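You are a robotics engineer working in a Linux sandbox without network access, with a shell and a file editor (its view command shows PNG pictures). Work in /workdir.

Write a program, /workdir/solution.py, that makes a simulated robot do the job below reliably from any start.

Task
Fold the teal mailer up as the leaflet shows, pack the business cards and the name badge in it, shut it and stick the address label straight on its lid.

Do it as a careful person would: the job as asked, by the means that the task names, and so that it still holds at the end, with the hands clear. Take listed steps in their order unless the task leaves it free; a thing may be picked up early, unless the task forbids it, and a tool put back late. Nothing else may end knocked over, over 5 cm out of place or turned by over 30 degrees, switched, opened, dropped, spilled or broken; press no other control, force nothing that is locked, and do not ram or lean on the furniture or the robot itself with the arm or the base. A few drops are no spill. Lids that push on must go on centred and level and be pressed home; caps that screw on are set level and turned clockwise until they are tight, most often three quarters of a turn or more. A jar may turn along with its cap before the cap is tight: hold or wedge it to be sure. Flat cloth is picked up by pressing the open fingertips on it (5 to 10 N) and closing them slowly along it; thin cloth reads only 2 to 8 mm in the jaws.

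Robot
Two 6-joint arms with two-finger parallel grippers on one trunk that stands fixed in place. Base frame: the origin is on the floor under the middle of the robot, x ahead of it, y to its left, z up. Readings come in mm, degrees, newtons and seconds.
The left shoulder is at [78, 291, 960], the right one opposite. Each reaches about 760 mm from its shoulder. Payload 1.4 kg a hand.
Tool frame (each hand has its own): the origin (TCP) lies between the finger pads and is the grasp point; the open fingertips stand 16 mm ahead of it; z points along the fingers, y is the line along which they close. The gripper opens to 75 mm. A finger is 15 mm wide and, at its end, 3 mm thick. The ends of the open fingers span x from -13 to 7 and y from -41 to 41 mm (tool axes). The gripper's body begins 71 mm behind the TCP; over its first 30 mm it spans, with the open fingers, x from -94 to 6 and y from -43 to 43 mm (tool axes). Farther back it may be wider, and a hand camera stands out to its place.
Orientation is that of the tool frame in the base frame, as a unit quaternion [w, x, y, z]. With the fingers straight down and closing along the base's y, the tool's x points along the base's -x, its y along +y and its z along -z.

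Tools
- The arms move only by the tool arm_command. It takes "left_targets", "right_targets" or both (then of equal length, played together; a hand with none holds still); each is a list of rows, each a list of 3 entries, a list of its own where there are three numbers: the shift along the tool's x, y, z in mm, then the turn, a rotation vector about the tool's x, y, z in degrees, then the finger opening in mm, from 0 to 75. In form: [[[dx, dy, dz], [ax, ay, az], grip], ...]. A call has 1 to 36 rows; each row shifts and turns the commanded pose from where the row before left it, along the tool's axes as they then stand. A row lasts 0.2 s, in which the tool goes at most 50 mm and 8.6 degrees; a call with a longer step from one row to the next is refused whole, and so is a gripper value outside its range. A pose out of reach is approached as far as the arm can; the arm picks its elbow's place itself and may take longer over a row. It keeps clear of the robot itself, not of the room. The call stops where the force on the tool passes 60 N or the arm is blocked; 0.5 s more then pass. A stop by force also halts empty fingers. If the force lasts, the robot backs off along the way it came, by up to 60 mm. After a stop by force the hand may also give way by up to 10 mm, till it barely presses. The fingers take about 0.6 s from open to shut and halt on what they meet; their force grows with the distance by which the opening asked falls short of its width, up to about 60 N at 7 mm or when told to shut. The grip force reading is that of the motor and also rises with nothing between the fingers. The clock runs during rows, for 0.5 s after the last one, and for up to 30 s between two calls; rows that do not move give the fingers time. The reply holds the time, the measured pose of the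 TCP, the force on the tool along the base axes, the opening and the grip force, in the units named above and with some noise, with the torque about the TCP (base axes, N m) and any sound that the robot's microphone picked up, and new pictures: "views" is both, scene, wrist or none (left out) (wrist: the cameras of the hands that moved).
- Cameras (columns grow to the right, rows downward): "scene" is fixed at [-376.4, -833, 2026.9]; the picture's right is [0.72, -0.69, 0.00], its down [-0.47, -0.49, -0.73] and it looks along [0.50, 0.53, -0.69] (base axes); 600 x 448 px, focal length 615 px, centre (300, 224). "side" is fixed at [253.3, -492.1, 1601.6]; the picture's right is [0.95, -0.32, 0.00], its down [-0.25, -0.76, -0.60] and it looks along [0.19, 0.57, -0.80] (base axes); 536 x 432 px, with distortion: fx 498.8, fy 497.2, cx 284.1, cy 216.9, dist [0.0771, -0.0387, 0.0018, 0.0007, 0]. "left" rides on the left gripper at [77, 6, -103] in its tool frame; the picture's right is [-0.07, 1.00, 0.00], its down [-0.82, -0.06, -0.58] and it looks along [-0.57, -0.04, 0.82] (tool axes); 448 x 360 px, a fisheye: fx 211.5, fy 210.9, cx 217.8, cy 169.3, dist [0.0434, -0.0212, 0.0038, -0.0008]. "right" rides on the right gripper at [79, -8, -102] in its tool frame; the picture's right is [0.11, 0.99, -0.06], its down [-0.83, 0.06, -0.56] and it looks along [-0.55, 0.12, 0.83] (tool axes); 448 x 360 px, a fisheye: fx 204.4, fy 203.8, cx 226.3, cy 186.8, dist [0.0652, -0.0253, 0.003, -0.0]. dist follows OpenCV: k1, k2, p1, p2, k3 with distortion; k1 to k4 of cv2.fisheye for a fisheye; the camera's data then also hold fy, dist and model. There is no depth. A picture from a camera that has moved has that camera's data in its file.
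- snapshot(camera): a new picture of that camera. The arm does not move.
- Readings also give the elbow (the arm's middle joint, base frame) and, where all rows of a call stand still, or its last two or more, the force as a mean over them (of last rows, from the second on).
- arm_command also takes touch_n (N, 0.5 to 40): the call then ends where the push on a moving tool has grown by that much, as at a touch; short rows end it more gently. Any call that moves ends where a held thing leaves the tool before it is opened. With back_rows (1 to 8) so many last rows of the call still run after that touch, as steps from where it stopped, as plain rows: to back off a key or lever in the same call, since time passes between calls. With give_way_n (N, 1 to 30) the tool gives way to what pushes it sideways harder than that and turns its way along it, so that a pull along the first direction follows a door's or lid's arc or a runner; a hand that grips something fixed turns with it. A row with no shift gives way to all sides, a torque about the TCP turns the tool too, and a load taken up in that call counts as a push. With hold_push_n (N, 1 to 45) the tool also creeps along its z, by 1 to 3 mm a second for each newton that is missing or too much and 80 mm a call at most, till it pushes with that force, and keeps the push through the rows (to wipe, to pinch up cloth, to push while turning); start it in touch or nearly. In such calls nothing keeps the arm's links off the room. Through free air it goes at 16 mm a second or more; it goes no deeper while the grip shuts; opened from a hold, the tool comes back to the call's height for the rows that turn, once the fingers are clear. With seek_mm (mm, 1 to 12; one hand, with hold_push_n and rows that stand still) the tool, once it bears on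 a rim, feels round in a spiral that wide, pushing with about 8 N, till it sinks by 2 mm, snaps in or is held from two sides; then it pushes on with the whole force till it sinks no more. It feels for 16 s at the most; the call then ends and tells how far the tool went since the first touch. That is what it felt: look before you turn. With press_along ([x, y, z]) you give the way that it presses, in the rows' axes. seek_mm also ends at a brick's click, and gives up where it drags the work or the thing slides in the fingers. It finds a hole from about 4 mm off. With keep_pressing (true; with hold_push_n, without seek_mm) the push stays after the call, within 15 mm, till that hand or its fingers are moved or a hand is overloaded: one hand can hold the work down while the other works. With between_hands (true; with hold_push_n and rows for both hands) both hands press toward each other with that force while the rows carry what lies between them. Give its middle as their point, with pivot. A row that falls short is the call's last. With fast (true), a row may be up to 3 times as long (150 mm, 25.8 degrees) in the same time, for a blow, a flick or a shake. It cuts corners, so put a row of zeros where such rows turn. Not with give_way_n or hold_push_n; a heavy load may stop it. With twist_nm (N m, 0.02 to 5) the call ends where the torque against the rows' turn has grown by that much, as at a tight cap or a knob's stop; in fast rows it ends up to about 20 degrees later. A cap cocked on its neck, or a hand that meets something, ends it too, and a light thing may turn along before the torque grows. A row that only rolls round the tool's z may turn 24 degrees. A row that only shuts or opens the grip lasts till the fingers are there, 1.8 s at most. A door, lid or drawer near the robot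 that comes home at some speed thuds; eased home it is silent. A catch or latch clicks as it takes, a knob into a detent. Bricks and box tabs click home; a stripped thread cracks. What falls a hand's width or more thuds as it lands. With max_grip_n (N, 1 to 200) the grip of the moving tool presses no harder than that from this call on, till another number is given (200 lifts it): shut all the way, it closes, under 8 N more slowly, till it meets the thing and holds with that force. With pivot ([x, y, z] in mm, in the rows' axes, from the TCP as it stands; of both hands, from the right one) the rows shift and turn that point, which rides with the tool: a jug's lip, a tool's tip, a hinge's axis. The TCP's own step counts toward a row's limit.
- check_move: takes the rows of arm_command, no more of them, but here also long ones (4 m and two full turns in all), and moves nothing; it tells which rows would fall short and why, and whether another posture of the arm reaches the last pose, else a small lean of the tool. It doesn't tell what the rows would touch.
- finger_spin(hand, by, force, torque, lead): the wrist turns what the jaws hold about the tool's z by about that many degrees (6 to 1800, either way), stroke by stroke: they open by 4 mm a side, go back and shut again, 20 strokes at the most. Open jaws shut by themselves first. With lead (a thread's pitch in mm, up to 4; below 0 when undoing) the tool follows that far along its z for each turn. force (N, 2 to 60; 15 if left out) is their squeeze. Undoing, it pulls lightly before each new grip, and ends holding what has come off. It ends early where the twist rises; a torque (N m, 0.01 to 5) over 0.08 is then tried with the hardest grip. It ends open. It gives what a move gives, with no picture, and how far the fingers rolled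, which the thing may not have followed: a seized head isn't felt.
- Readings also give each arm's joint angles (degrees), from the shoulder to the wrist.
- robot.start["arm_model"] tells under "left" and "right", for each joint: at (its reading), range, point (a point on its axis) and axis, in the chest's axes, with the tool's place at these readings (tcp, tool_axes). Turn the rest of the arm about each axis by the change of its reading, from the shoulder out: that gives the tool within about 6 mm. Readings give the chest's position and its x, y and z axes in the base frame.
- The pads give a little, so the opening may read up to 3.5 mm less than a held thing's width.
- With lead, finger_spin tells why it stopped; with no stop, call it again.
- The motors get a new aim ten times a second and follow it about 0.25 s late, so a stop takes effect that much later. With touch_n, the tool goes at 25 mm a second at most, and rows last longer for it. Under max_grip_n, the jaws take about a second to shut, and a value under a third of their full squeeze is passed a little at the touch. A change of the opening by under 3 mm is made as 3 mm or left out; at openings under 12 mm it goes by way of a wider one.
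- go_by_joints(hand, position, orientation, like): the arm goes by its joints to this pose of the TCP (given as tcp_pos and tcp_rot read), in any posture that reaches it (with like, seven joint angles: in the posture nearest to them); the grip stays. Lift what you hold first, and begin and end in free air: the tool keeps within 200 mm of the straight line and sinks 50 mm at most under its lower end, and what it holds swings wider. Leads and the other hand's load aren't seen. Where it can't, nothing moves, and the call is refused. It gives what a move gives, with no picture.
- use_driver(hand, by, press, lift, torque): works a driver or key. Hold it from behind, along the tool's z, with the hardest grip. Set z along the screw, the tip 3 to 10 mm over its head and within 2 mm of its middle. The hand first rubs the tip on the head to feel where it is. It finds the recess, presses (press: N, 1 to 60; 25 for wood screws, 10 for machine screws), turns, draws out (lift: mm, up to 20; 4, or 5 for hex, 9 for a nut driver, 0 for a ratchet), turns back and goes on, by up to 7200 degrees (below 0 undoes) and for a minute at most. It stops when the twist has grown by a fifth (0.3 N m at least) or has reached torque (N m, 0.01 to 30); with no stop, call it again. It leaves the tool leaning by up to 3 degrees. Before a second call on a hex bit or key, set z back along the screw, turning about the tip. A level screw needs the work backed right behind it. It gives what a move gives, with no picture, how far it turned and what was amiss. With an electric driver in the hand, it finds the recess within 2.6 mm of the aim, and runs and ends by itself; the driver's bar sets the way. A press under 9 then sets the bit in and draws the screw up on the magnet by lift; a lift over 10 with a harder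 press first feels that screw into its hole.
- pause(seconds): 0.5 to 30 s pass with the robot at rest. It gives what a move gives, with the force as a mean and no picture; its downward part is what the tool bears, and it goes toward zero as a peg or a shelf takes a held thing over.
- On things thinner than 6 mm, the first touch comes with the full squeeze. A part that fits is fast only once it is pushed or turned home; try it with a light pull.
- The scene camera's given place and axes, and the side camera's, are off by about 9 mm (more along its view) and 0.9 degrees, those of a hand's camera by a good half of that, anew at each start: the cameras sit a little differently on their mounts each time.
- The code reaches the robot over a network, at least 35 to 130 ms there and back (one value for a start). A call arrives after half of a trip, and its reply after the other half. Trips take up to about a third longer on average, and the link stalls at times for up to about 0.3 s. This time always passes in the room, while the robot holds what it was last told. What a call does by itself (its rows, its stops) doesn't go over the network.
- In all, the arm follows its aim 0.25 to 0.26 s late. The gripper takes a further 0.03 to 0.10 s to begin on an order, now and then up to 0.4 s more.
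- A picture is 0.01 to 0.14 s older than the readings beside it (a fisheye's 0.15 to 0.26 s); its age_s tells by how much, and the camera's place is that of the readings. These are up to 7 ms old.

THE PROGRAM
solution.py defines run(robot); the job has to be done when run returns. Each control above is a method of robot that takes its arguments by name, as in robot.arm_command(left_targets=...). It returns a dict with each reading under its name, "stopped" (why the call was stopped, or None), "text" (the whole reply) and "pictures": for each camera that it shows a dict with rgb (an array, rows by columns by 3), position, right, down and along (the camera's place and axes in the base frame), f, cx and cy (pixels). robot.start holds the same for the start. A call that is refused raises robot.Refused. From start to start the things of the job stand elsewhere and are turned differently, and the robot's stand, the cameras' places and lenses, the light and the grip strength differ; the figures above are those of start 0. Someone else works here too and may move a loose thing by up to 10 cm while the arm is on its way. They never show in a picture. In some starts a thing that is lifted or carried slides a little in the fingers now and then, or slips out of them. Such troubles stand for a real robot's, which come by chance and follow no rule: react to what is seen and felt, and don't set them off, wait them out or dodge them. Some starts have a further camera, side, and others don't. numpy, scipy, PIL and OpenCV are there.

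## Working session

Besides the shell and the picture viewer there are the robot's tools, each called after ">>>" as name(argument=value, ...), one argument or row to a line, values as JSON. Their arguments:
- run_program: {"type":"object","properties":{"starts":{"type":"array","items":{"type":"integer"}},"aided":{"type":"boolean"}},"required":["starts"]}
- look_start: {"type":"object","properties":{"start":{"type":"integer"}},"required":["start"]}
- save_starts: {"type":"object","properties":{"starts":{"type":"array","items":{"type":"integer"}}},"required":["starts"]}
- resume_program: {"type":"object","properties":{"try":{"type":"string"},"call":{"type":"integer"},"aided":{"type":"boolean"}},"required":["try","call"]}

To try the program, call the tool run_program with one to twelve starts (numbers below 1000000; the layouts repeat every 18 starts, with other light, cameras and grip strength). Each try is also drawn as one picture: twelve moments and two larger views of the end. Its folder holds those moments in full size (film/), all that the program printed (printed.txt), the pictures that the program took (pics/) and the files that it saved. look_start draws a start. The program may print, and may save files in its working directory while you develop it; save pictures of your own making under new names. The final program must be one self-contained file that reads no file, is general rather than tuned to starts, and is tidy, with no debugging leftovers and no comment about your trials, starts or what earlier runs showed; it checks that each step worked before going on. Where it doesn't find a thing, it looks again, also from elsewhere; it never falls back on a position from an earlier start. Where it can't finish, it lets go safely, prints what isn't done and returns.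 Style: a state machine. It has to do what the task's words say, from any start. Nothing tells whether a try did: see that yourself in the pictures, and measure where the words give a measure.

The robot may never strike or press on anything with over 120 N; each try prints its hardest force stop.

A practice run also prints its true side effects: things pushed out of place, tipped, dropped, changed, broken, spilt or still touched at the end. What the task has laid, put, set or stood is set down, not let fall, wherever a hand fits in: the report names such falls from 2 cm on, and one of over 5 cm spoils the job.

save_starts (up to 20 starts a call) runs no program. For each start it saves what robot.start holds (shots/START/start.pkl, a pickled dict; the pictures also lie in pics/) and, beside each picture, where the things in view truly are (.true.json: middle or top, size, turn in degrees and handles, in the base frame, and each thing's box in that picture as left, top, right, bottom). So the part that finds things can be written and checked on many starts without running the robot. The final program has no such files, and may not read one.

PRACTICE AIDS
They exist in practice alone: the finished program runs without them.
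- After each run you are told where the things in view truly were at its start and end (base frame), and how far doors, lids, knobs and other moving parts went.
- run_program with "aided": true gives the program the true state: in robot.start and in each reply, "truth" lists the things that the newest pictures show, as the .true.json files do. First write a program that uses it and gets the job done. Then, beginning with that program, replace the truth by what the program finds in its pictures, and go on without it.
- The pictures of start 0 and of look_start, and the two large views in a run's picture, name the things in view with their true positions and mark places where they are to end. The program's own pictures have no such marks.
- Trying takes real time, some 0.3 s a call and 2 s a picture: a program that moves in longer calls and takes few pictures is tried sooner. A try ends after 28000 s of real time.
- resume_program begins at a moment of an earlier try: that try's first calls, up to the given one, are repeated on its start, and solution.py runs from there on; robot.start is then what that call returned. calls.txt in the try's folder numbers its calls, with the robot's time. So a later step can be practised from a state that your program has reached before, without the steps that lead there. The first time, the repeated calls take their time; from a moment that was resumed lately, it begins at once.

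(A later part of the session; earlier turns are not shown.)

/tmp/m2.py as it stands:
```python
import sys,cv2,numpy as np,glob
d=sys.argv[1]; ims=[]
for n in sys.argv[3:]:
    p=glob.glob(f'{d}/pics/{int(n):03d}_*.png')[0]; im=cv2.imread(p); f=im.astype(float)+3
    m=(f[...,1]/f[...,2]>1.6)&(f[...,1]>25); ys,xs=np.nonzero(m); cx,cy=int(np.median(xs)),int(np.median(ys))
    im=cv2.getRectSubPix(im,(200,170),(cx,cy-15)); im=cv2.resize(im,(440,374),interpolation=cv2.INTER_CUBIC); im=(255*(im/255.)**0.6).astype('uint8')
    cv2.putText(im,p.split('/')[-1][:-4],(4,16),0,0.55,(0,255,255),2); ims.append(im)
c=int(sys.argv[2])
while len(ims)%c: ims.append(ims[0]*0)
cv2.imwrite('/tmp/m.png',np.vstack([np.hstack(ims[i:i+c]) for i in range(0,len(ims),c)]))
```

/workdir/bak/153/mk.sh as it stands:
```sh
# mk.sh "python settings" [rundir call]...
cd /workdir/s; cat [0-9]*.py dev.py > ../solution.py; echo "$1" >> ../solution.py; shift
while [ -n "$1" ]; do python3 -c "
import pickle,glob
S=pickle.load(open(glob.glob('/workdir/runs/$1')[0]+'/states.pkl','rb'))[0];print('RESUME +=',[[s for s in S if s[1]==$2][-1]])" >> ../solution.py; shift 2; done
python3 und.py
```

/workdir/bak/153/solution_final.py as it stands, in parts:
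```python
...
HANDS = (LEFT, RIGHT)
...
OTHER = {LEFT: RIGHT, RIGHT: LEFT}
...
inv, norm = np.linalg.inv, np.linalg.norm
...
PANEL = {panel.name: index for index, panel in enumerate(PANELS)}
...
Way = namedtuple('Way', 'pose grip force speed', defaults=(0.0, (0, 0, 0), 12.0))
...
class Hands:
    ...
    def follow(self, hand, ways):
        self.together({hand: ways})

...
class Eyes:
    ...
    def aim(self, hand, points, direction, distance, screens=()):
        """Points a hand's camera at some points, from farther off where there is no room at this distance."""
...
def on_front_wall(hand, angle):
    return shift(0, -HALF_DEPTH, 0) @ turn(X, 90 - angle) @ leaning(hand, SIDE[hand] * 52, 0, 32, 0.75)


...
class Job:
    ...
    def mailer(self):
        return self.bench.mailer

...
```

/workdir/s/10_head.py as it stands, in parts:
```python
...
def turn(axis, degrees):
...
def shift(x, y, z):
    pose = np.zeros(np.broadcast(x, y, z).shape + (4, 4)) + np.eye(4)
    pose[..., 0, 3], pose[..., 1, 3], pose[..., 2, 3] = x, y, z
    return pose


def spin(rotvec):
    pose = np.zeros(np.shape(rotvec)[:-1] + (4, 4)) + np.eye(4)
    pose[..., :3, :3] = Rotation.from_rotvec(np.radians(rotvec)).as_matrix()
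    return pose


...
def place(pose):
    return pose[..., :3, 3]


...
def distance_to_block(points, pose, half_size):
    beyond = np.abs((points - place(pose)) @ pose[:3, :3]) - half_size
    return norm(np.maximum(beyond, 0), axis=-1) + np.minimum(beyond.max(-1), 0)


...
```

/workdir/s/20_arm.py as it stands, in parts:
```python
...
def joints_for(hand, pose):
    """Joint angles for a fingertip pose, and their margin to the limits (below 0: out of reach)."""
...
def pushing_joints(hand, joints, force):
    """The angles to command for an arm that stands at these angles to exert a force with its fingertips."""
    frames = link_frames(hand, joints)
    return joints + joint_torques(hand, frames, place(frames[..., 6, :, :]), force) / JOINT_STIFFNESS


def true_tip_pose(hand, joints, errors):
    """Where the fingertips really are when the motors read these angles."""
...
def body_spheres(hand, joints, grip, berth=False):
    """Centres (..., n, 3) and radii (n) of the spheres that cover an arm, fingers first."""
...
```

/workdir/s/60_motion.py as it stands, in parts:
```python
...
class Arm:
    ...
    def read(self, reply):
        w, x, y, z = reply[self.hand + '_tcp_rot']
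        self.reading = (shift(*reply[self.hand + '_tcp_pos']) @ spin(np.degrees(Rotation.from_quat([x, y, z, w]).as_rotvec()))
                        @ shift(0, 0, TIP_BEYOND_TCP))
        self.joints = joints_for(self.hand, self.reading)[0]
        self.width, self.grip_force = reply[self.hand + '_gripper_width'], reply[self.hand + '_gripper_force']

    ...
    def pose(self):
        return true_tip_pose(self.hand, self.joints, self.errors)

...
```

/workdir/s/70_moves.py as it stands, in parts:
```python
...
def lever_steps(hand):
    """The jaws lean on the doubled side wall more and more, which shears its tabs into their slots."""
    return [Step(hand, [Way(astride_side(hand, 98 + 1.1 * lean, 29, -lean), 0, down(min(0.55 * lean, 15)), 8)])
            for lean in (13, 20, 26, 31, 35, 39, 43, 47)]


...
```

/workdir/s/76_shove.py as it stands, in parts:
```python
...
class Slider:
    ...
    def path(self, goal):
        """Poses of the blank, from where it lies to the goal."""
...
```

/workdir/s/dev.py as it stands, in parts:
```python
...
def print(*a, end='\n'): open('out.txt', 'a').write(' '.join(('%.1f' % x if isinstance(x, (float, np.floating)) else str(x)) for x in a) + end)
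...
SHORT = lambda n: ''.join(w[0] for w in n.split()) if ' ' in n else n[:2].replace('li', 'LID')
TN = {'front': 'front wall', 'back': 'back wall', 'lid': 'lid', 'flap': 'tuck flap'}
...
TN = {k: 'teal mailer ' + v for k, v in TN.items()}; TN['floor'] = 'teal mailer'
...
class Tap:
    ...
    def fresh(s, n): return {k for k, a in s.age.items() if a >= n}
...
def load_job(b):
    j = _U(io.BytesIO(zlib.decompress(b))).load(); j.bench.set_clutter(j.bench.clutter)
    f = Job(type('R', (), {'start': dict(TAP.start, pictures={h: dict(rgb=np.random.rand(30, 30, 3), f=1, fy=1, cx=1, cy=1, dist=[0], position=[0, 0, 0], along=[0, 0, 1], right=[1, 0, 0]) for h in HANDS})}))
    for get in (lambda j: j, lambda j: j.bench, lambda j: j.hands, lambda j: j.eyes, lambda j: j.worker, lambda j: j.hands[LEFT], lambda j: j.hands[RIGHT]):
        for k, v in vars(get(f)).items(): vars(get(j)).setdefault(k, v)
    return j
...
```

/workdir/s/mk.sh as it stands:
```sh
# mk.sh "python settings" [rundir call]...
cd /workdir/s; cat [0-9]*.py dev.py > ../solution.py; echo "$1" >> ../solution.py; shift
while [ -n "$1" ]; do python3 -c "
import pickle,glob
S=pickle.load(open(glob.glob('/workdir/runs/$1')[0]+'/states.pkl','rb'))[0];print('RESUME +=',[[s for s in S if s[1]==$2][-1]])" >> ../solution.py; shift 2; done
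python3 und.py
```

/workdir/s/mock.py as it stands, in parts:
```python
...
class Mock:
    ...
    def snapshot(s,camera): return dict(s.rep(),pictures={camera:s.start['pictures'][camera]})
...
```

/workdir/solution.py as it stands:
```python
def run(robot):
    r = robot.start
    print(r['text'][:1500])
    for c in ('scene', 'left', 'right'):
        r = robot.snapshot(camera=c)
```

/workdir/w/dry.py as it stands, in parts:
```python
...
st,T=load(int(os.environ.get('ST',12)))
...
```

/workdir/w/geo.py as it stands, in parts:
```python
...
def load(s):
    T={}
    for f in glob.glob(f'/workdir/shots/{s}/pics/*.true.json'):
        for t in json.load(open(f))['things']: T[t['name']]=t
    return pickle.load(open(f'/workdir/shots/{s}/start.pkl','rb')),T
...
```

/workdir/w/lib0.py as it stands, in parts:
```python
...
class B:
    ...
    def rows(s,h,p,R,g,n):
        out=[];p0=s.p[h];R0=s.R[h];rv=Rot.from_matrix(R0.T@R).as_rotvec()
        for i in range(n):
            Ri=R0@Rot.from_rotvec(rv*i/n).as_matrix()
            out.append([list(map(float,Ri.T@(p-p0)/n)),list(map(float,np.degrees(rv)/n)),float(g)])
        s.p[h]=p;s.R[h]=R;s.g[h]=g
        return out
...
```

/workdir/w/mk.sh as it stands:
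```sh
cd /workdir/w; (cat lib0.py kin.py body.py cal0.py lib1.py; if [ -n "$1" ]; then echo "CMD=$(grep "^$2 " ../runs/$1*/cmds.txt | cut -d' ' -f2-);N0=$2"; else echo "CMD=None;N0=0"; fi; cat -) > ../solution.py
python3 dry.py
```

>>> resume_program(
  try="154_start720013",
  call=483,
  aided=true,
)

```text
start 720013: the program ran to its end; ended at 1138 s after 3 calls; force stops 0; side effects: post box left side is still touched; post box left inner is still touched; picture: runs/158_start720013/film.png
truly, at the start (base frame, mm): teal mailer middle [425.0, 39.0, 751.0], turned 134.0 degrees; business cards middle [621.0, -413.0, 759.0], turned 14.0 degrees; teal mailer inside top [422.0, 36.0, 752.0], turned 134.0 degrees; name badge middle [422.0, -337.0, 758.0], turned -51.0 degrees; address label middle [456.0, 261.0, 825.0], turned -99.0 degrees; teal mailer right back ear middle [281.0, 71.0, 751.0], turned to 0.0 degrees (shut 90.0, open 0.0); teal mailer right lid wing middle [224.0, 6.0, 751.0], turned to 0.0 degrees (shut 90.0, open 0.0); teal mailer right outer wall middle [335.0, 133.0, 751.0], turned to 0.0 degrees (shut 90.0, open 0.0); teal mailer right wall top middle [314.0, 156.0, 751.0], turned to 0.0 degrees (shut 90.0, open 0.0); teal mailer tuck flap middle [246.0, -131.0, 751.0], turned to -0.0 degrees (shut 90.0, open 0.0); teal mailer right inner wall middle [292.0, 178.0, 751.0], turned to 0.0 degrees (shut 90.0, open 0.0); teal mailer lid middle [304.0, -76.0, 751.0], turned to -0.0 degrees (shut 90.0, open 0.0); teal mailer left lid wing middle [382.0, -160.0, 751.0], turned to 0.0 degrees (shut 90.0, open 0.0); teal mailer back wall middle [364.0, -19.0, 751.0], turned to -0.0 degrees (shut 90.0, open 0.0); teal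 mailer right front ear middle [400.0, 185.0, 751.0], turned to -0.0 degrees (shut 90.0, open 0.0); teal mailer left back ear middle [450.0, -106.0, 751.0], turned to 0.0 degrees (shut 90.0, open 0.0)
truly, at the end (base frame, mm): teal mailer middle [371.0, 24.0, 751.0], turned -91.0 degrees; business cards middle [621.0, -413.0, 759.0], turned 14.0 degrees; teal mailer inside top [375.0, 24.0, 752.0], turned -91.0 degrees; name badge middle [487.0, -380.0, 758.0], turned -10.0 degrees; address label middle [456.0, 261.0, 825.0], turned -99.0 degrees; teal mailer left inner wall middle [372.0, 120.0, 782.0], turned to 105.1 degrees (shut 90.0, open 0.0); teal mailer left outer wall middle [372.0, 125.0, 780.0], turned to 90.4 degrees (shut 90.0, open 0.0); teal mailer left front ear middle [340.0, 123.0, 779.0], turned to 90.0 degrees (shut 90.0, open 0.0); teal mailer left wall top middle [372.0, 122.0, 810.0], turned to 75.2 degrees (shut 90.0, open 0.0); teal mailer left back ear middle [404.0, 122.0, 780.0], turned to 90.0 degrees (shut 90.0, open 0.0); teal mailer left lid wing middle [423.0, 138.0, 864.0], turned to -1.3 degrees (shut 90.0, open 0.0); teal mailer front wall middle [315.0, 25.0, 780.0], turned to 88.0 degrees (shut 90.0, open 0.0); teal mailer right wall top middle [369.0, -74.0, 809.0], turned to 93.1 degrees (shut 90.0, open 0.0); teal mailer back wall middle [427.0, 24.0, 780.0], turned to 87.5 degrees (shut 90.0, open 0.0); teal mailer right lid wing middle [420.0, -90.0, 864.0], turned to 0.2 degrees (shut 90.0, open 0.0); teal mailer right front ear middle [338.0, -74.0, 779.0], turned to 89.5 degrees (shut 90.0, open 0.0)
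truly, parts that move: teal mailer right back ear turns from 90 (shut) to 0 (open) degrees: 0 at the start, -25.1 to 146.8 on the way, 89.5 at the end; teal mailer right lid wing turns from 90 (shut) to 0 (open) degrees: 0 at the start, -6.1 to 5.4 on the way, 0.2 at the end; teal mailer right outer wall turns from 90 (shut) to 0 (open) degrees: 0 at the start, 0 to 90.5 on the way, 89.6 at the end; teal mailer right wall top turns from 90 (shut) to 0 (open) degrees: 0 at the start, 0 to 102.6 on the way, 93.1 at the end; teal mailer tuck flap turns from 90 (shut) to 0 (open) degrees: -0 at the start, -0 to 0.5 on the way, 0.4 at the end; teal mailer right inner wall turns from 90 (shut) to 0 (open) degrees: 0 at the start, 0 to 105.3 on the way, 87.2 at the end; teal mailer lid turns from 90 (shut) to 0 (open) degrees: -0 at the start, -1.4 to 26.8 on the way, 9.1 at the end; teal mailer left lid wing turns from 90 (shut) to 0 (open) degrees: 0 at the start, -1.3 to 1.3 on the way, -1.3 at the end
time_s: 1137.4
left_tcp_pos: [354.1, 122.1, 789.8]
left_tcp_rot: [0.387, 0.013, 0.921, 0.028]
left_force: [-0.8, 1.0, 7.0]
left_torque: [-1.47, 0.36, 0.0]
left_gripper_width: 6.3
left_gripper_force: 59.0
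left_joint angles: [42.3, 17.9, 0.0, 143.8, -17.3, 120.9, 30.6]
left_elbow: [135.0, 232.1, 1210.9]
left hand out of reach, approached as far as the arm can: row 2 (row 2: the arm would meet the robot's body; short by 7.0 mm and 3.0 degrees)
right_tcp_pos: [303.5, -134.9, 885.7]
right_tcp_rot: [0.212, -0.661, 0.685, 0.224]
right_force: [0.4, 0.5, 0.0]
right_torque: [0.02, 0.02, 0.01]
right_gripper_width: 26.4
right_gripper_force: 0.0
right_joint angles: [22.8, -0.2, 0.0, 128.9, 36.0, 57.2, -60.7]
right_elbow: [77.0, -293.0, 1223.8]
left joints allow a turn about the tool's z of: [120.0, -90.0]
chest position: [-0.0, 0.0, 959.8]
chest axes: [[1.0, 0.0, 0.0001], [0.0, 1.0, 0.0], [-0.0001, 0.0, 1.0]]
```

```bash
cd /workdir && cp bak/153/solution_final.py solution.py && cat s/20_arm.py | sed -n 1,119p | grep -v '^$' | cut -c1-190; cat s/50_bench.py | grep -v '^$'
```

```text
# ------------------------------------------------------------------------------------ the arms
SHOULDER = {LEFT: np.array([60, 300, 959.9]), RIGHT: np.array([60, -300, 959.9])}
LINKS = np.array([20.0, 264.0, 252.24, 74.0])
ELBOW_BEND = 13.76
LONGEST_SPAN = 513.0        # of upper arm and forearm: any straighter, and the elbow may flip
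TIP_ASIDE, TIP_AHEAD, TIP_BEYOND_TCP = 44.0, 182.3, 16.0
JOINT_LOW = np.array([-148.0, -88, ELBOW_BEND + 4, -88, 2, -118])
JOINT_HIGH = np.array([173.0, 118, 175, 88, 178, 118])
JOINT_AXIS = (Z, Y, Y, Y, X, Z)
JOINT_STIFFNESS = np.radians([80.0, 80, 80, 10, 10, 10])      # N m for each degree of lag
JOINT_DRAG = np.array([0.13, 0.37, 0.25, 0.28, 0.26, 0.22])   # lag that friction causes
MASSES = ((1, 1.47, (0, 0, 132)), (2, 0.98, (0, 0, 126)), (3, 0.47, (-50, 0, 59)),
          (4, 0.4, (0, 0, 0)), (5, 0.75, (0, 0, 71)))         # link, kg, place on the link
WIDE_OPEN = 75.0
# The robot's shape, as spheres (x, y, z, radius) in the frames of its links, and as blocks.
FINGER_SPHERES = np.array([(2, 1, -4, 4), (-2, 2, -13, 7), (-16, 3, -25, 8), (-1, 3, -26, 8),
                           (-28, 6, -38, 10), (-4, 6, -41, 10), (-42, 12, -54, 14),
                           (-8, 13, -61, 15), (-62, 14, -66, 13), (-83, 14, -70, 13)], float)
HAND_SPHERES = np.array([(-44, 0, z, 30) for z in (-116, -150, -185)]
                        + [(x, y, -89, 15) for x in (-80, -43, -6) for y in (-36, 0, 36)]
                        + [(-78, 0, -111, 16), (5, 0, -138, 9), (40, 0, -138, 9), (86, 0, -136, 20)], float)
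LINK_SPHERES = {3: np.array([(-45, 0, 66, 42), (-65, 0, 66, 42), (0, 0, 0, 48), (-50, 0, 20, 36)], float),
                2: np.array([(0, 0, z, 42) for z in (0, 50, 100, 150, 200)], float)}
BERTH_SPHERES = {1: np.array([(0, 0, z, 52) for z in (-30, 20, 80, 140, 200)], float),     # kept free of the other arm
                 2: np.array([(0, 0, z, 74) for z in (0, 45, 90, 135)], float)}
TIP_SPHERES, GRIPPER, BERTH = np.r_[0:4, 10:14], slice(0, 40), slice(45, 54)      # parts of what body_spheres gives
TRUNK_BLOCKS = ((shift(25, 0, 868), (145, 445, 30)), (shift(25, 0, 830), (138, 410, 30)),
                (shift(0, 0, 600), (70, 70, 260)), (shift(-60, 0, 1300), (45, 45, 420)),
                (shift(75, 300, 945), (42, 42, 55)), (shift(75, -300, 945), (42, 42, 55)))
# An arm's errors: joint zeros, base shift, base tilt, sag, play, and its camera's mount.
ZEROS, BASE, TILT, SAG, PLAY, MOUNT = (slice(a, b) for a, b in itertools.pairwise((0, 6, 9, 11, 15, 17, 23)))
ERROR_MEAN = np.r_[np.zeros(9), 0, -0.9, 0.02, 0.02, 0.3, 0.3, 0.13, 0.1, np.zeros(6)]
ERROR_SPREAD = np.r_[0.5, 0.5, 0.5, 1.5, 1.5, 3, 5, 3, 2.5, 0.35, 0.45, 0.02, 0.03, 0.08, 0.12, 0.1, 0.07,
                     3, 3, 5.5, 0.35, 0.35, 0.35]
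def link_frames(hand, joints):
    """Frames of the six links and, last, of the fingertips: (..., 7, 4, 4)."""
    q, s = np.moveaxis(np.asarray(joints, float), -1, 0), SIDE[hand]
    steps = (shift(*SHOULDER[hand]) @ turn(Z, s * q[0]), shift(LINKS[0], 0, 0) @ turn(Y, q[1]),
             shift(0, 0, LINKS[1]) @ turn(Y, q[2] - ELBOW_BEND),
             shift(0, 0, LINKS[2]) @ turn(Y, q[3] + ELBOW_BEND),
             shift(0, 0, LINKS[3]) @ turn(X, s * (q[4] - 90)), turn(Z, s * q[5]),
             shift(TIP_ASIDE, 0, TIP_AHEAD))
    return np.stack(list(itertools.accumulate(steps, np.matmul)), -3)
def tip_pose(hand, joints):
    return link_frames(hand, joints)[..., 6, :, :]
def joints_for(hand, pose):
    """Joint angles for a fingertip pose, and their margin to the limits (below 0: out of reach)."""
    wrist = place(pose @ shift(-TIP_ASIDE, 0, -TIP_AHEAD)) - SHOULDER[hand]
    heading = atan(wrist[..., 1], wrist[..., 0])
    local = turn(Z, -heading) @ pose
    pitch = atan(local[..., 0, 2], local[..., 2, 2]) % 360
    swing = -np.degrees(np.arcsin(np.clip(local[..., 1, 2], -1, 1)))
    roll = atan(local[..., 1, 0], local[..., 1, 1])
    out = np.hypot(wrist[..., 0], wrist[..., 1]) - LINKS[0] - LINKS[3] * sin(pitch)
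    up = wrist[..., 2] - LINKS[3] * cos(pitch)
    span = np.hypot(out, up)
    cosine = (np.minimum(span, LONGEST_SPAN) ** 2 - LINKS[1] ** 2 - LINKS[2] ** 2) / (2 * LINKS[1] * LINKS[2])
    elbow = np.degrees(np.arccos(np.clip(cosine, -1, 1)))
    lift = atan(out, up) - atan(LINKS[2] * sin(elbow), LINKS[1] + LINKS[2] * cos(elbow))
    s = SIDE[hand]
    joints = np.stack([s * heading, lift, elbow + ELBOW_BEND, pitch - lift - elbow - ELBOW_BEND,
                       90 + s * swing, s * roll], -1)
    return joints, np.minimum(np.minimum(joints - JOINT_LOW, JOINT_HIGH - joints).min(-1), LONGEST_SPAN - span)
def joint_torques(hand, frames, point, force):
    """Torques (N m) about the joints' axes of a force that acts at a point."""
    s = SIDE[hand]
    axes = np.stack([frames[..., j, :3, axis] for j, axis in enumerate(JOINT_AXIS)], -2)
    moments = np.cross(point[..., None, :] - frames[..., :6, :3, 3], np.asarray(force)[..., None, :])
    return (axes * moments).sum(-1) * [s, 1, 1, 1, s, s] / 1000
def pushing_joints(hand, joints, force):
    """The angles to command for an arm that stands at these angles to exert a force with its fingertips."""
    frames = link_frames(hand, joints)
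    return joints + joint_torques(hand, frames, place(frames[..., 6, :, :]), force) / JOINT_STIFFNESS
def true_tip_pose(hand, joints, errors):
    """Where the fingertips really are when the motors read these angles."""
    frames = link_frames(hand, joints)
    load = sum(joint_torques(hand, frames, place(frames[..., link, :, :] @ shift(*at)), -9.81 * kg * UP)
               * (np.arange(6) <= link) for link, kg, at in MASSES)
    bent = joints + errors[ZEROS]
    bent[..., 1:5] += errors[SAG] * load[..., 1:5]
    bent[..., 3:5] += errors[PLAY] * np.tanh(load[..., 3:5] / 0.1)
    base = shift(*SHOULDER[hand] + errors[BASE]) @ spin(np.r_[errors[TILT], 0]) @ shift(*-SHOULDER[hand])
    return base @ tip_pose(hand, bent)
def body_spheres(hand, joints, grip, berth=False):
    """Centres (..., n, 3) and radii (n) of the spheres that cover an arm, fingers first."""
    frames = link_frames(hand, joints)
    tip, half = frames[..., 6, :, :], np.asarray(grip) / 2
    parts = [(tip @ shift(0, half, 0), FINGER_SPHERES), (tip @ shift(0, -half, 0), FINGER_SPHERES * [1, -1, 1, 1]),
             (tip, HAND_SPHERES)] + [(frames[..., link, :, :], balls) for link, balls in LINK_SPHERES.items()]
    if berth:
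        parts += [(frames[..., link, :, :], balls) for link, balls in BERTH_SPHERES.items()]
    return (np.concatenate([carry(frame, balls[:, :3]) for frame, balls in parts], -2),
            np.concatenate([balls[:, 3] for _, balls in parts]))
def sphere_gap(first, second):
    """The least gap between two sets of spheres."""
    (a, a_radii), (b, b_radii) = first, second
    squares = (a * a).sum(-1)[..., None] + (b * b).sum(-1)[..., None, :] - 2 * a @ np.swapaxes(b, -1, -2)
    return (np.sqrt(np.maximum(squares, 0)) - a_radii[:, None] - b_radii).min((-1, -2))
# ----------------------------------------------------------------------------------- the bench
CELL = 10.0
GRID_X, GRID_Y, GRID_Z = np.arange(100, 901, CELL), np.arange(-800, 801, CELL), np.arange(0, 401, CELL)
GRID = level_points(GRID_X, GRID_Y, 0)
LOW_CLUTTER, TALL_CLUTTER = 40, 320     # heights taken for what lies in front and stands at the back
BACK_OF_BENCH = 375
MAILER = 'mailer'
class Bench:
    """What is known of the bench: its top, and all that stands on it."""
    def __init__(self):
        self.corner = shift(200, 800, SHOULDER[LEFT][Z] - 200)      # front left, x pointing back
        self.mailer = None
        self.things = {}
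        self.packed = {}                # the items in the mailer, posed in its frame
        self.vain_tries = Counter()     # at setting each item aside, in a row
        self.set_clutter(np.where(GRID[..., X] > 650, 400, 80))
    @property
    def height(self):
        return place(self.corner)[Z]
    @property
    def movable(self):
        """What need not be kept clear of in planning, since it can be got out of the way."""
        return (MAILER,) + tuple(name for name in ITEMS if self.vain_tries[name] < 3)
    def set_clutter(self, heights):
        """Takes the height of what stands on each cell, and reckons the distances from it."""
        self.clutter = heights
        self.distances = CELL * (ndimage.distance_transform_edt(GRID_Z >= heights[..., None]) - 0.5).astype(np.float32)
    def inset(self, points):
        """How far points lie within the edges of the top."""
        local = (points - place(self.corner)) @ self.corner[:3, :3]
        return np.minimum(local[..., X], -local[..., Y])
    def distance(self, points, ignoring=()):
        """Distance from the clutter, the robot's trunk, the things and the mailer."""
        blocks = list(TRUNK_BLOCKS) + [thing.block() for name, thing in self.things.items() if name not in ignoring]
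        if self.mailer and MAILER not in ignoring:
            blocks += self.mailer.blocks()
        cells = np.moveaxis(points - [GRID_X[0], GRID_Y[0], self.height], -1, 0) / CELL
        distance = ndimage.map_coordinates(self.distances, cells, order=1, mode='nearest')
        for block in blocks:
            distance = np.minimum(distance, distance_to_block(points, *block))
        return distance
    def above_top(self, points):
        return np.hypot(np.maximum(points[..., Z] - self.height, 0), np.minimum(self.inset(points), 0))
    def clearance(self, centres, radii):
        return (np.minimum(self.distance(centres), self.above_top(centres)) - radii).min(-1)
```

```bash
cd /workdir && grep -h "meet the robot" runs/*/out.txt | cut -c1-140 | tail -3; grep -c "meet the robot" runs/1[2-5]*/out.txt | grep -v ":0" | tr '\n' ' '; cat > /tmp/t.py <<'E'
import sys,glob,pickle; sys.path.insert(0,'/workdir')
from solution import *
np.set_printoptions(precision=0,suppress=True,linewidth=200)
def gap(h,j,w=6):
    c,r=body_spheres(h,j,w); G=np.array([distance_to_block(c,*b)-r for b in TRUNK_BLOCKS]); i=np.unravel_index(G.argmin(),G.shape); return round(G.min()),i[0].item(),i[1].item(),c[i[1]]
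print(gap(LEFT,np.array([42.3,17.9,143.8,-17.3,120.9,30.6])))
F=shift(371,24,751)@turn(Z,-91)
for l in (-6,0,6):
  print(l,[gap(LEFT,joints_for(LEFT,F@s.ways[0].pose@turn(Y,l))[0])[0] for s in lever_steps(LEFT)],[gap(LEFT,pushing_joints(LEFT,joints_for(LEFT,F@s.ways[0].pose@turn(Y,l))[0],np.array(s.ways[0].force)))[0] for s in lever_steps(LEFT)])
for f in sorted(glob.glob('runs/1[2-5]*/log.pkl')):
    if 'meet the robot' not in open(f[:-7]+'out.txt').read(): continue
    for n,name,k,r,j in pickle.load(open(f,'rb')):
        for a,b in r.items():
            if 'out of reach' in a and 'meet' in b:
                h=a.split()[0]; q=np.delete(r[h+'_joint angles'],2); print(f[5:-8],n,h[0],len(k.get(h+'_targets',[])),b[:14],b[-28:],q,gap(h,q))
E
python3 /tmp/t.py 2>&1 | tail -32
```

```text
   !#254 left hand out of reach, approached as far as the arm can: row 4 (row 4: the arm would meet the robot's body; s
   !#267 left hand out of reach, approached as far as the arm can: row 4 (row 4: the arm would meet the robot's body; s
   !#232 left hand out of reach, approached as far as the arm can: row 3 (row 3: the arm would meet the robot's body; s
runs/127_start13/out.txt:2 runs/127_start9/out.txt:1 runs/129_start200/out.txt:1 runs/145_start254/out.txt:4 runs/145_start269/out.txt:1 runs/146_start254/out.txt:3 runs/151_start283/out.txt:1 (25, 1, 35, array([208., 121., 812.]))
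-6 [32, 32, 32, 32, 32, 33, 33, 33] [11, 4, -1, 1, 4, 7, 10, 14]
0 [31, 31, 32, 32, 33, 34, 34, 35] [14, 10, 7, 9, 11, 13, 15, 17]
6 [35, 35, 35, 35, 36, 36, 36, 37] [19, 14, 13, 16, 20, 23, 25, 27]
127_start13 242 r 23 row 3 (row 3:  t by 5.0 mm and 1.0 degrees) [ 56.  16. 146.  -8.  92. -39.] (6, 0, 25, array([191., -21., 852.]))
127_start13 521 l 2 row 2 (row 2:  t by 5.0 mm and 2.0 degrees) [ 49.  23. 133.   1. 131.  44.] (17, 1, 35, array([200.,  81., 814.]))
127_start9 321 l 22 row 4 (row 4:  t by 7.0 mm and 0.0 degrees) [-52.  31. 138.   7.  39. -32.] (8, 1, 35, array([158., 437., 793.]))
129_start200 433 r 23 row 12 (row 12  by 19.0 mm and 2.0 degrees) [  6. -34. 146.  34.  99.  10.] (7, 5, 35, array([ 144., -277.,  969.]))
146_start254 240 l 23 row 4 (row 4:  t by 8.0 mm and 2.0 degrees) [ 55.  22. 142.  -8.  86. -49.] (8, 0, 23, array([193.,  15., 837.]))
146_start254 254 l 24 row 4 (row 4:   by 11.0 mm and 2.0 degrees) [ 54.  18. 141.  -3.  85. -50.] (8, 0, 23, array([193.,  16., 852.]))
146_start254 267 l 24 row 4 (row 4:   by 12.0 mm and 2.0 degrees) [ 54.  19. 140.  -2.  85. -50.] (7, 0, 23, array([192.,  17., 852.]))
151_start283 232 l 23 row 3 (row 3:  t by 6.0 mm and 2.0 degrees) [ 60.  19. 140.  -5.  94. -34.] (6, 0, 23, array([191., -10., 852.]))
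```

```bash
cd /workdir && cat > /tmp/t.py <<'E'
import sys,glob,pickle,re; sys.path.insert(0,'/workdir')
from solution import *
np.set_printoptions(precision=0,suppress=True,linewidth=200)
for d in '145_start262 151_start272 151_start274 152_start275 152_start280 152_start282 152_start284'.split():
    L=open(f'runs/{d}/out.txt').read().split('\n'); log=pickle.load(open(f'runs/{d}/log.pkl','rb')); log={x[0]:x for x in log}
    tracks=pickle.load(open(f'runs/{d}/states.pkl','rb'))[1]
    marks=[(i,int(l.split()[0][1:]),l.split()[2]) for i,l in enumerate(L) if re.match(r'#\d+ t\d+ [a-z_]+$',l)]
    for (i,a,s),(k,b,_) in zip(marks,marks[1:]):
        if s!='fold_sides' or b==a: continue
        bad=any(l.startswith('fold_sides:') for l in L[i:k])
        out=[]
        for n in range(a+1,b+1):
            _,name,kw,r,j=log[n]
            if name!='arm_command': continue
            h='left' if 'left_targets' in kw else 'right'; rows=kw[h+'_targets']
            if rows[-1][2]==25 or (len(rows) in (8,9,10) and rows[-1][2]==0 and 0<rows[0][2]<=20): 
                w,x,y,z=r[h+'_tcp_rot']; P=shift(*r[h+'_tcp_pos'])@spin(np.degrees(Rotation.from_quat([x,y,z,w]).as_rotvec()))@shift(0,0,16); P=true_tip_pose(h,joints_for(h,P)[0],j[h][4])
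                out.append(f"{n}{h[0]} w{r[h+'_gripper_width']} {place(P-j[h][2])}")
        print(d[4:],'BAD' if bad else 'ok ',*out)
E
python3 /tmp/t.py; python3 /tmp/m2.py runs/154_start720005 3 389 409 410; cp /tmp/m.png /tmp/m1.png;  python3 /tmp/m2.py runs/154_start720015 3 429 447 448; python3 -c "
import cv2,numpy as np; cv2.imwrite('/tmp/m.png',np.vstack([cv2.imread('/tmp/m1.png'),cv2.imread('/tmp/m.png')]))"
```

```text
start262 ok  318r w23.0 [5. 0. 1.] 319r w26.0 [5. 0. 1.] 322r w8.7 [3. 7. 4.] 323r w7.6 [4. 6. 4.] 324r w7.1 [4. 4. 4.] 325r w6.9 [4. 4. 4.]
start262 BAD 354l w24.8 [17. -7. 31.] 355l w24.8 [17. -7. 31.] 358l w0.0 [ 6. -3.  9.]
start262 ok  375l w24.8 [ 1. -0.  1.] 378l w8.5 [ 4. -6.  6.] 379l w6.9 [ 2. -4.  5.] 380l w6.7 [ 2. -3.  4.]
start272 ok  407r w24.8 [-1.  0. -2.] 408r w24.8 [-1.  0. -2.] 411r w7.8 [-0.  2.  2.] 412r w6.7 [-2.  0.  1.]
start272 BAD 435l w25.0 [ 27. -17.  27.] 436l w25.0 [ 27. -17.  27.] 439l w0.0 [ 18. -13.  19.]
start272 ok  454l w25.2 [ 2. -3.  0.] 457l w8.4 [ 4. -5.  6.] 458l w7.4 [ 3. -4.  5.] 459l w7.1 [ 2. -2.  5.] 460l w7.0 [ 1. -2.  5.]
start274 ok 
start274 BAD 465r w25.0 [26.  4. 32.] 466r w25.0 [26.  4. 32.] 469r w0.0 [ 8.  4. 10.]
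start274 ok 
start274 BAD 499r w35.9 [-3.  4.  9.] 502r w32.5 [7. 7. 7.]
start274 ok 
start274 ok  542r w24.2 [ 1. -1. -1.] 543r w24.2 [ 1. -1. -2.] 546r w5.8 [ 1.  2. -0.]
start274 ok  570l w25.2 [-1. -1. -2.] 571l w25.2 [-1. -1. -2.] 574l w5.5 [-1. -0. -0.]
start275 BAD 300r w25.0 [22.  8. 32.] 301r w25.0 [22.  8. 32.] 304r w0.0 [ 9.  7. 17.]
start275 ok  319r w25.3 [ 2. -2.  2.] 322r w7.2 [1. 3. 2.] 323r w5.6 [0. 2. 2.]
start275 ok  346l w25.3 [ 4. -7.  2.] 347l w25.3 [ 4. -7.  2.] 350l w7.3 [ 2. -1.  0.] 351l w5.6 [ 1.  1. -1.]
start280 ok 
start280 ok  349r w25.1 [ 3.  1. -0.] 350r w25.1 [ 3.  1. -0.] 353r w8.4 [3. 6. 4.] 354r w7.2 [4. 4. 4.] 355r w6.5 [1. 2. 2.]
start280 BAD 384l w25.1 [13. -5. 32.] 385l w25.1 [13. -5. 32.] 388l w0.0 [ 2. -2.  7.]
start280 ok  406l w25.5 [ 2.  2. -0.] 409l w9.5 [ 2. -7.  6.] 410l w8.4 [ 2. -7.  6.] 411l w7.6 [ 2. -6.  6.] 412l w7.6 [ 2. -5.  6.]
start282 ok  351r w25.1 [3. 1. 2.] 352r w25.0 [3. 1. 2.] 355r w9.6 [3. 9. 6.] 356r w8.2 [4. 6. 6.] 357r w7.7 [3. 4. 5.] 358r w7.3 [2. 1. 4.]
start282 ok  381l w24.9 [ 1. -1. -1.] 382l w24.9 [ 1. -1. -1.] 385l w7.7 [ 1. -4.  1.] 386l w7.2 [-1. -2. -0.] 387l w6.3 [-1. -1. -1.]
start284 ok 
start284 ok  349r w25.0 [ 1. -0.  1.] 350r w24.8 [ 1. -0.  1.] 353r w8.6 [2. 5. 6.] 354r w7.2 [-0.  1.  3.] 355r w7.0 [ 0. -1.  3.] 356r w6.7 [-0. -1.  3.]
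start284 ok  378l w25.0 [ 1.  0. -1.] 379l w25.0 [ 0.  0. -2.] 382l w7.4 [ 4. -3.  3.] 383l w6.7 [ 2. -1.  2.]
```

View /tmp/m.png

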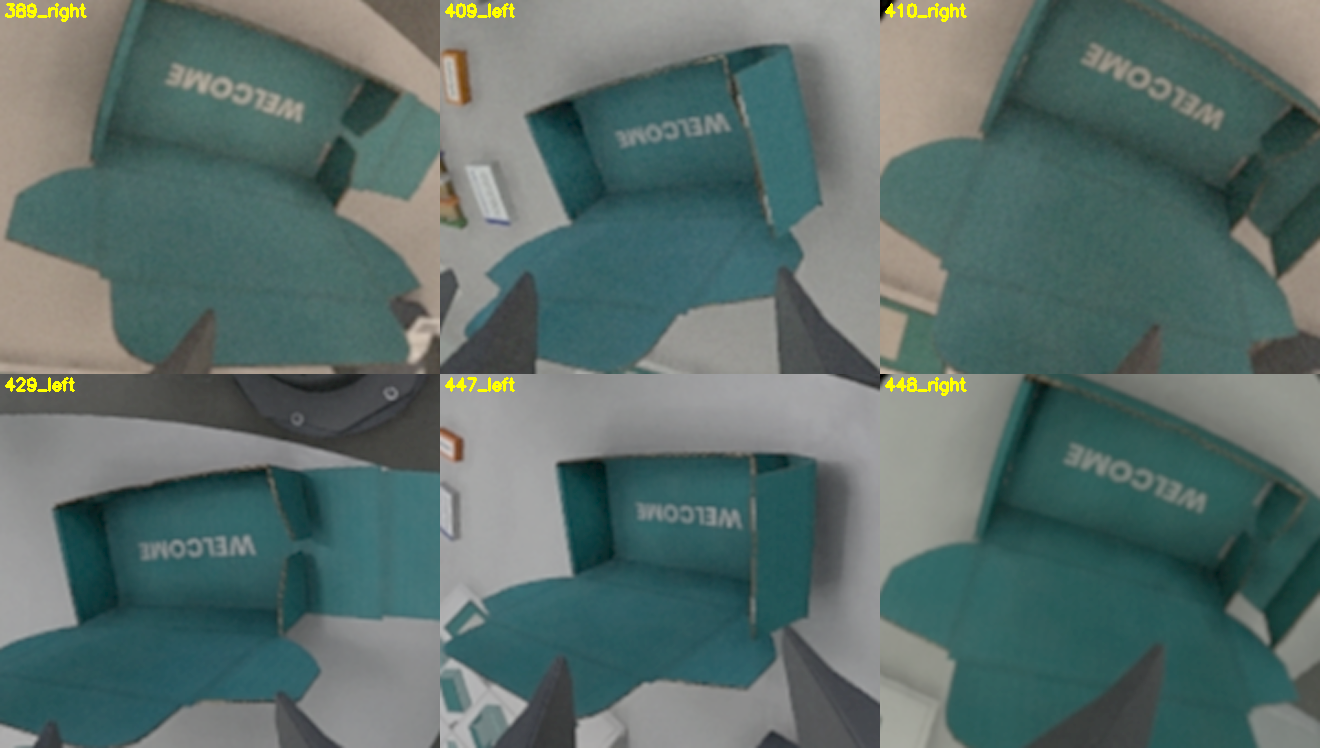

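```bash
cd /workdir && cmp solution.py bak/153/solution_final.py && echo intact; cat s/ed.py; cat > /tmp/probe.py <<'E'
# probe.py "experiment" rundir call ... : dev build that resumes in the middle of a state
import sys,pickle,subprocess
exp=open(sys.argv[1]).read(); A=sys.argv[2:]
subprocess.run(['sh','/workdir/s/mk.sh','VERBOSE=0'])
with open('/workdir/solution.py','a') as f:
    f.write('PROBES = []\n')
    for d,n in zip(A[::2],map(int,A[1::2])):
        S=[s for s in pickle.load(open(f'/workdir/runs/{d}/states.pkl','rb'))[0] if s[1]<n][-1]
        e=[x for x in pickle.load(open(f'/workdir/runs/{d}/log.pkl','rb')) if x[0]==n][0]
        h='left' if 'left_targets' in e[2] else 'right'
        f.write(f'PROBES.append({(e[3]["time_s"],S[3],pickle.dumps(e[4]),h)!r})\n')
    f.write('''
def show(tag, cams=('scene',)):
    n = TAP.n + 1
    for c in cams:
        try: TAP.snapshot(camera=c)
        except Exception: pass
    f = TAP.T.get('teal mailer', {})
    builtins.print(tag, np.int32(f.get('centre', 0)), f.get('yaw'), f.get('tilt'), ' '.join('%s=%.0f' % (SHORT(k), TAP.T[TN[k]]['now']) for k in PANEL if k != 'floor' and TN[k] in TAP.fresh(n)),
                   *['%s e%s w%.0f' % (h[0], np.int32(place(JOB.hands[h].pose - JOB.hands[h].aim.pose) @ JOB.mailer.pose[:3, :3]), JOB.hands[h].width) for h in HANDS])
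def run(robot):
    global TAP, JOB
    TAP = Tap(robot); _, b, arms, hand = min(PROBES, key=lambda r: abs(r[0] - robot.start['time_s'])); JOB = load_job(b)
    for h, (c, w, p, F, e) in pickle.loads(arms).items():
        a = JOB.hands[h]; a.read(robot.start); a.command, a.wanted, a.aim = c, w, Way(p, 25 if h == hand else 0, F)
    experiment(hand, OTHER[hand])
'''+exp)
E
cat > /tmp/x1.py <<'E'
def experiment(hand, other):
    show('stuck', ('scene', 'side', hand, other))
    H = JOB.hands; F = JOB.mailer.pose; aim = H[other].aim
    for a in (84, 78, 89):
        H.follow(other, [aim._replace(pose=F @ on_front_wall(other, a) @ inv(F @ on_front_wall(other, 89)) @ aim.pose, speed=4)] * 2)
        show(a, ('scene', 'side', hand, other))
E
python3 /tmp/probe.py /tmp/x1.py 152_start275 300 152_start280 384 151_start272 435 145_start262 354 151_start274 465
```

```text
intact
def sub(f,*pairs):
    import glob
    f=glob.glob('/workdir/s/'+f+'*.py')[0];s=open(f).read()
    for a,b in zip(pairs[::2],pairs[1::2]):
        if '…' in a:
            p,q=a.split('…');assert s.count(p)==1,(f,s.count(p),p);i=s.index(p);j=s.index(q,i+len(p));s=s[:i]+b+s[j:]
        else: assert s.count(a)==1,(f,s.count(a),a);s=s.replace(a,b)
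    open(f,'w').write(s)
```

>>> resume_program(
  try="152_start275",
  call=300,
  aided=true,
)

```text
start 275: the program ran to its end; ended at 717 s after 19 calls; force stops 0; side effects: post box front is still touched; post box right side is still touched; post box right roll is still touched; post box right inner is still touched; picture: runs/159_start275/film.png
truly, at the start (base frame, mm): teal mailer middle [428.0, 38.0, 754.0], turned -95.0 degrees; business cards middle [471.0, -292.0, 762.0], turned 172.0 degrees; teal mailer inside top [432.0, 38.0, 755.0], turned -95.0 degrees; name badge middle [328.0, -326.0, 761.0], turned 157.0 degrees; address label middle [622.0, 307.0, 828.0], turned -91.0 degrees; teal mailer left front ear middle [358.0, 168.0, 754.0], turned to -0.0 degrees (shut 90.0, open 0.0); teal mailer right front ear middle [334.0, -76.0, 754.0], turned to -0.0 degrees (shut 90.0, open 0.0); teal mailer front wall middle [345.0, 46.0, 754.0], turned to 0.0 degrees (shut 90.0, open 0.0); teal mailer right inner wall middle [410.0, -153.0, 754.0], turned to 0.0 degrees (shut 90.0, open 0.0); teal mailer right wall top middle [413.0, -122.0, 754.0], turned to 0.0 degrees (shut 90.0, open 0.0); teal mailer right outer wall middle [416.0, -91.0, 754.0], turned to 0.0 degrees (shut 90.0, open 0.0); teal mailer left outer wall middle [440.0, 168.0, 754.0], turned to 0.0 degrees (shut 90.0, open 0.0); teal mailer left wall top middle [443.0, 199.0, 754.0], turned to 0.0 degrees (shut 90.0, open 0.0); teal mailer left inner wall middle [446.0, 229.0, 754.0], turned to 0.0 degrees (shut 90.0, open 0.0); teal mailer right back ear middle [498.0, -92.0, 754.0], turned to 0.0 degrees (shut 90.0, open 0.0); teal mailer left back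 ear middle [522.0, 152.0, 754.0], turned to 0.0 degrees (shut 90.0, open 0.0)
truly, at the end (base frame, mm): teal mailer middle [441.0, 10.0, 754.0], turned -86.0 degrees; business cards middle [471.0, -292.0, 762.0], turned 172.0 degrees; teal mailer inside top [445.0, 11.0, 755.0], turned -86.0 degrees; name badge middle [328.0, -326.0, 761.0], turned 157.0 degrees; address label middle [622.0, 307.0, 828.0], turned -91.0 degrees; teal mailer right wall top middle [448.0, -87.0, 813.0], turned to 75.5 degrees (shut 90.0, open 0.0); teal mailer right inner wall middle [446.0, -57.0, 811.0], turned to 18.7 degrees (shut 90.0, open 0.0); teal mailer right outer wall middle [448.0, -90.0, 783.0], turned to 90.5 degrees (shut 90.0, open 0.0); teal mailer left front ear middle [402.0, 109.0, 782.0], turned to 83.2 degrees (shut 90.0, open 0.0); teal mailer right front ear middle [416.0, -87.0, 782.0], turned to 97.1 degrees (shut 90.0, open 0.0); teal mailer right back ear middle [482.0, -84.0, 784.0], turned to 93.0 degrees (shut 90.0, open 0.0); teal mailer front wall middle [385.0, 7.0, 783.0], turned to 88.1 degrees (shut 90.0, open 0.0); teal mailer right lid wing middle [505.0, -100.0, 867.0], turned to 0.5 degrees (shut 90.0, open 0.0); teal mailer left outer wall middle [432.0, 140.0, 754.0], turned to 0.8 degrees (shut 90.0, open 0.0); teal mailer left back ear middle [468.0, 111.0, 784.0], turned to 90.7 degrees (shut 90.0, open 0.0); teal mailer lid middle [498.0, 14.0, 865.0], turned to 11.4 degrees (shut 90.0, open 0.0)
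truly, parts that move: teal mailer left front ear turns from 90 (shut) to 0 (open) degrees: -0 at the start, -14.4 to 140 on the way, 83.2 at the end; teal mailer right front ear turns from 90 (shut) to 0 (open) degrees: -0 at the start, -1.1 to 149.8 on the way, 97.1 at the end; teal mailer front wall turns from 90 (shut) to 0 (open) degrees: 0 at the start, 0 to 144.9 on the way, 88.1 at the end; teal mailer right inner wall turns from 90 (shut) to 0 (open) degrees: 0 at the start, -0.1 to 26.1 on the way, 18.7 at the end; teal mailer right wall top turns from 90 (shut) to 0 (open) degrees: 0 at the start, 0 to 84 on the way, 75.5 at the end; teal mailer right outer wall turns from 90 (shut) to 0 (open) degrees: 0 at the start, 0 to 90.9 on the way, 90.5 at the end; teal mailer left outer wall turns from 90 (shut) to 0 (open) degrees: 0 at the start, 0 to 5.1 on the way, 0.8 at the end; teal mailer left wall top turns from 90 (shut) to 0 (open) degrees: 0 at the start, -0.2 to 2.2 on the way, 1.3 at the end
stuck [442   8 754] -87.0 0 fr=87 LID=11 lfe=83 lbe=91 lo=1 rfe=102 rbe=94 rw=0 ro=91 rt=84 ri=9 l e[-3  6 -2] w1 r e[-7 22 32] w25
84 [442   8 754] -87.0 0 fr=83 LID=11 lfe=83 lbe=91 lo=1 rfe=95 rbe=95 rw=0 ro=91 rt=82 ri=10 l e[-3  6 -2] w1 r e[-8 22 32] w25
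78 [441  11 754] -86.0 0 fr=79 LID=11 lfe=83 lbe=91 lo=1 rfe=97 rbe=93 rw=0 ro=90 rt=69 ri=26 l e[-4  5 -1] w1 r e[-9 22 32] w25
89 [441  10 754] -86.0 0 fr=88 LID=11 lfe=83 lbe=91 lo=1 rfe=97 rbe=93 rw=0 ro=90 rt=76 ri=19 l e[-5  4 -1] w1 r e[-10  22  32] w25
```

>>> resume_program(
  try="152_start280",
  call=384,
  aided=true,
)

```text
start 280: the program ran to its end; ended at 967 s after 19 calls; force stops 0; side effects: post box front is still touched; post box left side is still touched; post box left roll is still touched; post box left inner is still touched; picture: runs/160_start280/film.png
truly, at the start (base frame, mm): teal mailer middle [409.0, 124.0, 760.0], turned -37.0 degrees; business cards middle [565.0, -170.0, 769.0], turned 87.0 degrees; teal mailer inside top [411.0, 127.0, 761.0], turned -37.0 degrees; name badge middle [459.0, -226.0, 767.0], turned -128.0 degrees; address label middle [327.0, 411.0, 835.0], turned -78.0 degrees; teal mailer left outer wall middle [305.0, 201.0, 760.0], turned to 0.0 degrees (shut 90.0, open 0.0); teal mailer left wall top middle [279.0, 220.0, 760.0], turned to 0.0 degrees (shut 90.0, open 0.0); teal mailer left back ear middle [360.0, 263.0, 760.0], turned to 0.0 degrees (shut 90.0, open 0.0); teal mailer left inner wall middle [255.0, 238.0, 760.0], turned to 0.0 degrees (shut 90.0, open 0.0); teal mailer left front ear middle [262.0, 130.0, 760.0], turned to -0.0 degrees (shut 90.0, open 0.0); teal mailer back wall middle [459.0, 191.0, 760.0], turned to -0.0 degrees (shut 90.0, open 0.0); teal mailer left lid wing middle [418.0, 327.0, 760.0], turned to 0.0 degrees (shut 90.0, open 0.0); teal mailer front wall middle [359.0, 56.0, 760.0], turned to 0.0 degrees (shut 90.0, open 0.0); teal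 mailer lid middle [508.0, 258.0, 760.0], turned to -0.0 degrees (shut 90.0, open 0.0); label feeder middle [370.0, 421.0, 797.0], turned -78.0 degrees; teal mailer right front ear middle [458.0, -16.0, 760.0], turned to -0.0 degrees (shut 90.0, open 0.0)
truly, at the end (base frame, mm): teal mailer middle [405.0, -59.0, 761.0], turned -102.0 degrees; business cards middle [567.0, -279.0, 769.0], turned 3.0 degrees; name badge middle [459.0, -226.0, 767.0], turned -128.0 degrees; address label middle [327.0, 411.0, 835.0], turned -78.0 degrees; teal mailer left wall top middle [426.0, 36.0, 819.0], turned to 85.0 degrees (shut 90.0, open 0.0); teal mailer left inner wall middle [419.0, 6.0, 817.0], turned to 7.8 degrees (shut 90.0, open 0.0); teal mailer left outer wall middle [426.0, 39.0, 790.0], turned to 90.5 degrees (shut 90.0, open 0.0); teal mailer left front ear middle [394.0, 41.0, 788.0], turned to 96.9 degrees (shut 90.0, open 0.0); teal mailer left back ear middle [457.0, 28.0, 789.0], turned to 94.1 degrees (shut 90.0, open 0.0); teal mailer right inner wall middle [384.0, -153.0, 790.0], turned to 91.1 degrees (shut 90.0, open 0.0); teal mailer front wall middle [350.0, -47.0, 789.0], turned to 88.6 degrees (shut 90.0, open 0.0); teal mailer right wall top middle [383.0, -156.0, 819.0], turned to 88.2 degrees (shut 90.0, open 0.0); teal mailer right outer wall middle [383.0, -158.0, 790.0], turned to 89.5 degrees (shut 90.0, open 0.0); teal mailer left lid wing middle [488.0, 40.0, 874.0], turned to 0.2 degrees (shut 90.0, open 0.0); teal mailer lid middle [463.0, -72.0, 872.0], turned to 0.2 degrees (shut 90.0, open 0.0); teal mailer back wall middle [460.0, -71.0, 790.0], turned to 87.4 degrees (shut 90.0, open 0.0)
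truly, parts that move: teal mailer left outer wall turns from 90 (shut) to 0 (open) degrees: 0 at the start, 0 to 90.7 on the way, 90.5 at the end; teal mailer left wall top turns from 90 (shut) to 0 (open) degrees: 0 at the start, 0 to 86.1 on the way, 85 at the end; teal mailer left back ear turns from 90 (shut) to 0 (open) degrees: 0 at the start, -39.3 to 152.8 on the way, 94.1 at the end; teal mailer left inner wall turns from 90 (shut) to 0 (open) degrees: 0 at the start, 0 to 8.9 on the way, 7.8 at the end; teal mailer left front ear turns from 90 (shut) to 0 (open) degrees: -0 at the start, -21.9 to 162.1 on the way, 96.9 at the end; teal mailer back wall turns from 90 (shut) to 0 (open) degrees: -0 at the start, -0 to 155.2 on the way, 87.4 at the end; teal mailer left lid wing turns from 90 (shut) to 0 (open) degrees: 0 at the start, -1 to 3.7 on the way, 0.2 at the end; teal mailer front wall turns from 90 (shut) to 0 (open) degrees: 0 at the start, 0 to 146.9 on the way, 88.6 at the end
stuck [401 -54 760] -100.0 0 fr=88 lfe=103 lbe=98 lw=0 lo=91 lt=86 li=9 rfe=90 rbe=90 ro=90 rt=96 ri=84 l e[ 6 12 31] w25 r e[ 2  2 -1] w2
84 [401 -55 760] -100.0 0 fr=84 ba=87 lfe=97 lbe=98 lw=0 lo=91 lt=86 li=8 rfe=89 rbe=90 ro=90 rt=95 ri=84 l e[ 6 12 31] w25 r e[1 3 0] w2
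78 [404 -59 763] -103.0 3 fr=83 LID=0 lfe=97 lbe=98 lw=0 lo=91 lt=85 li=9 rfe=90 rbe=90 ro=90 rt=89 ri=91 l e[11 15 34] w25 r e[2 5 1] w2
89 [405 -59 761] -102.0 0 fr=89 ba=87 LID=0 lfe=97 lbe=94 lw=0 lo=90 lt=85 li=8 rfe=90 rbe=90 ro=90 rt=88 ri=91 l e[12 18 32] w25 r e[ 4  3 -1] w2
```

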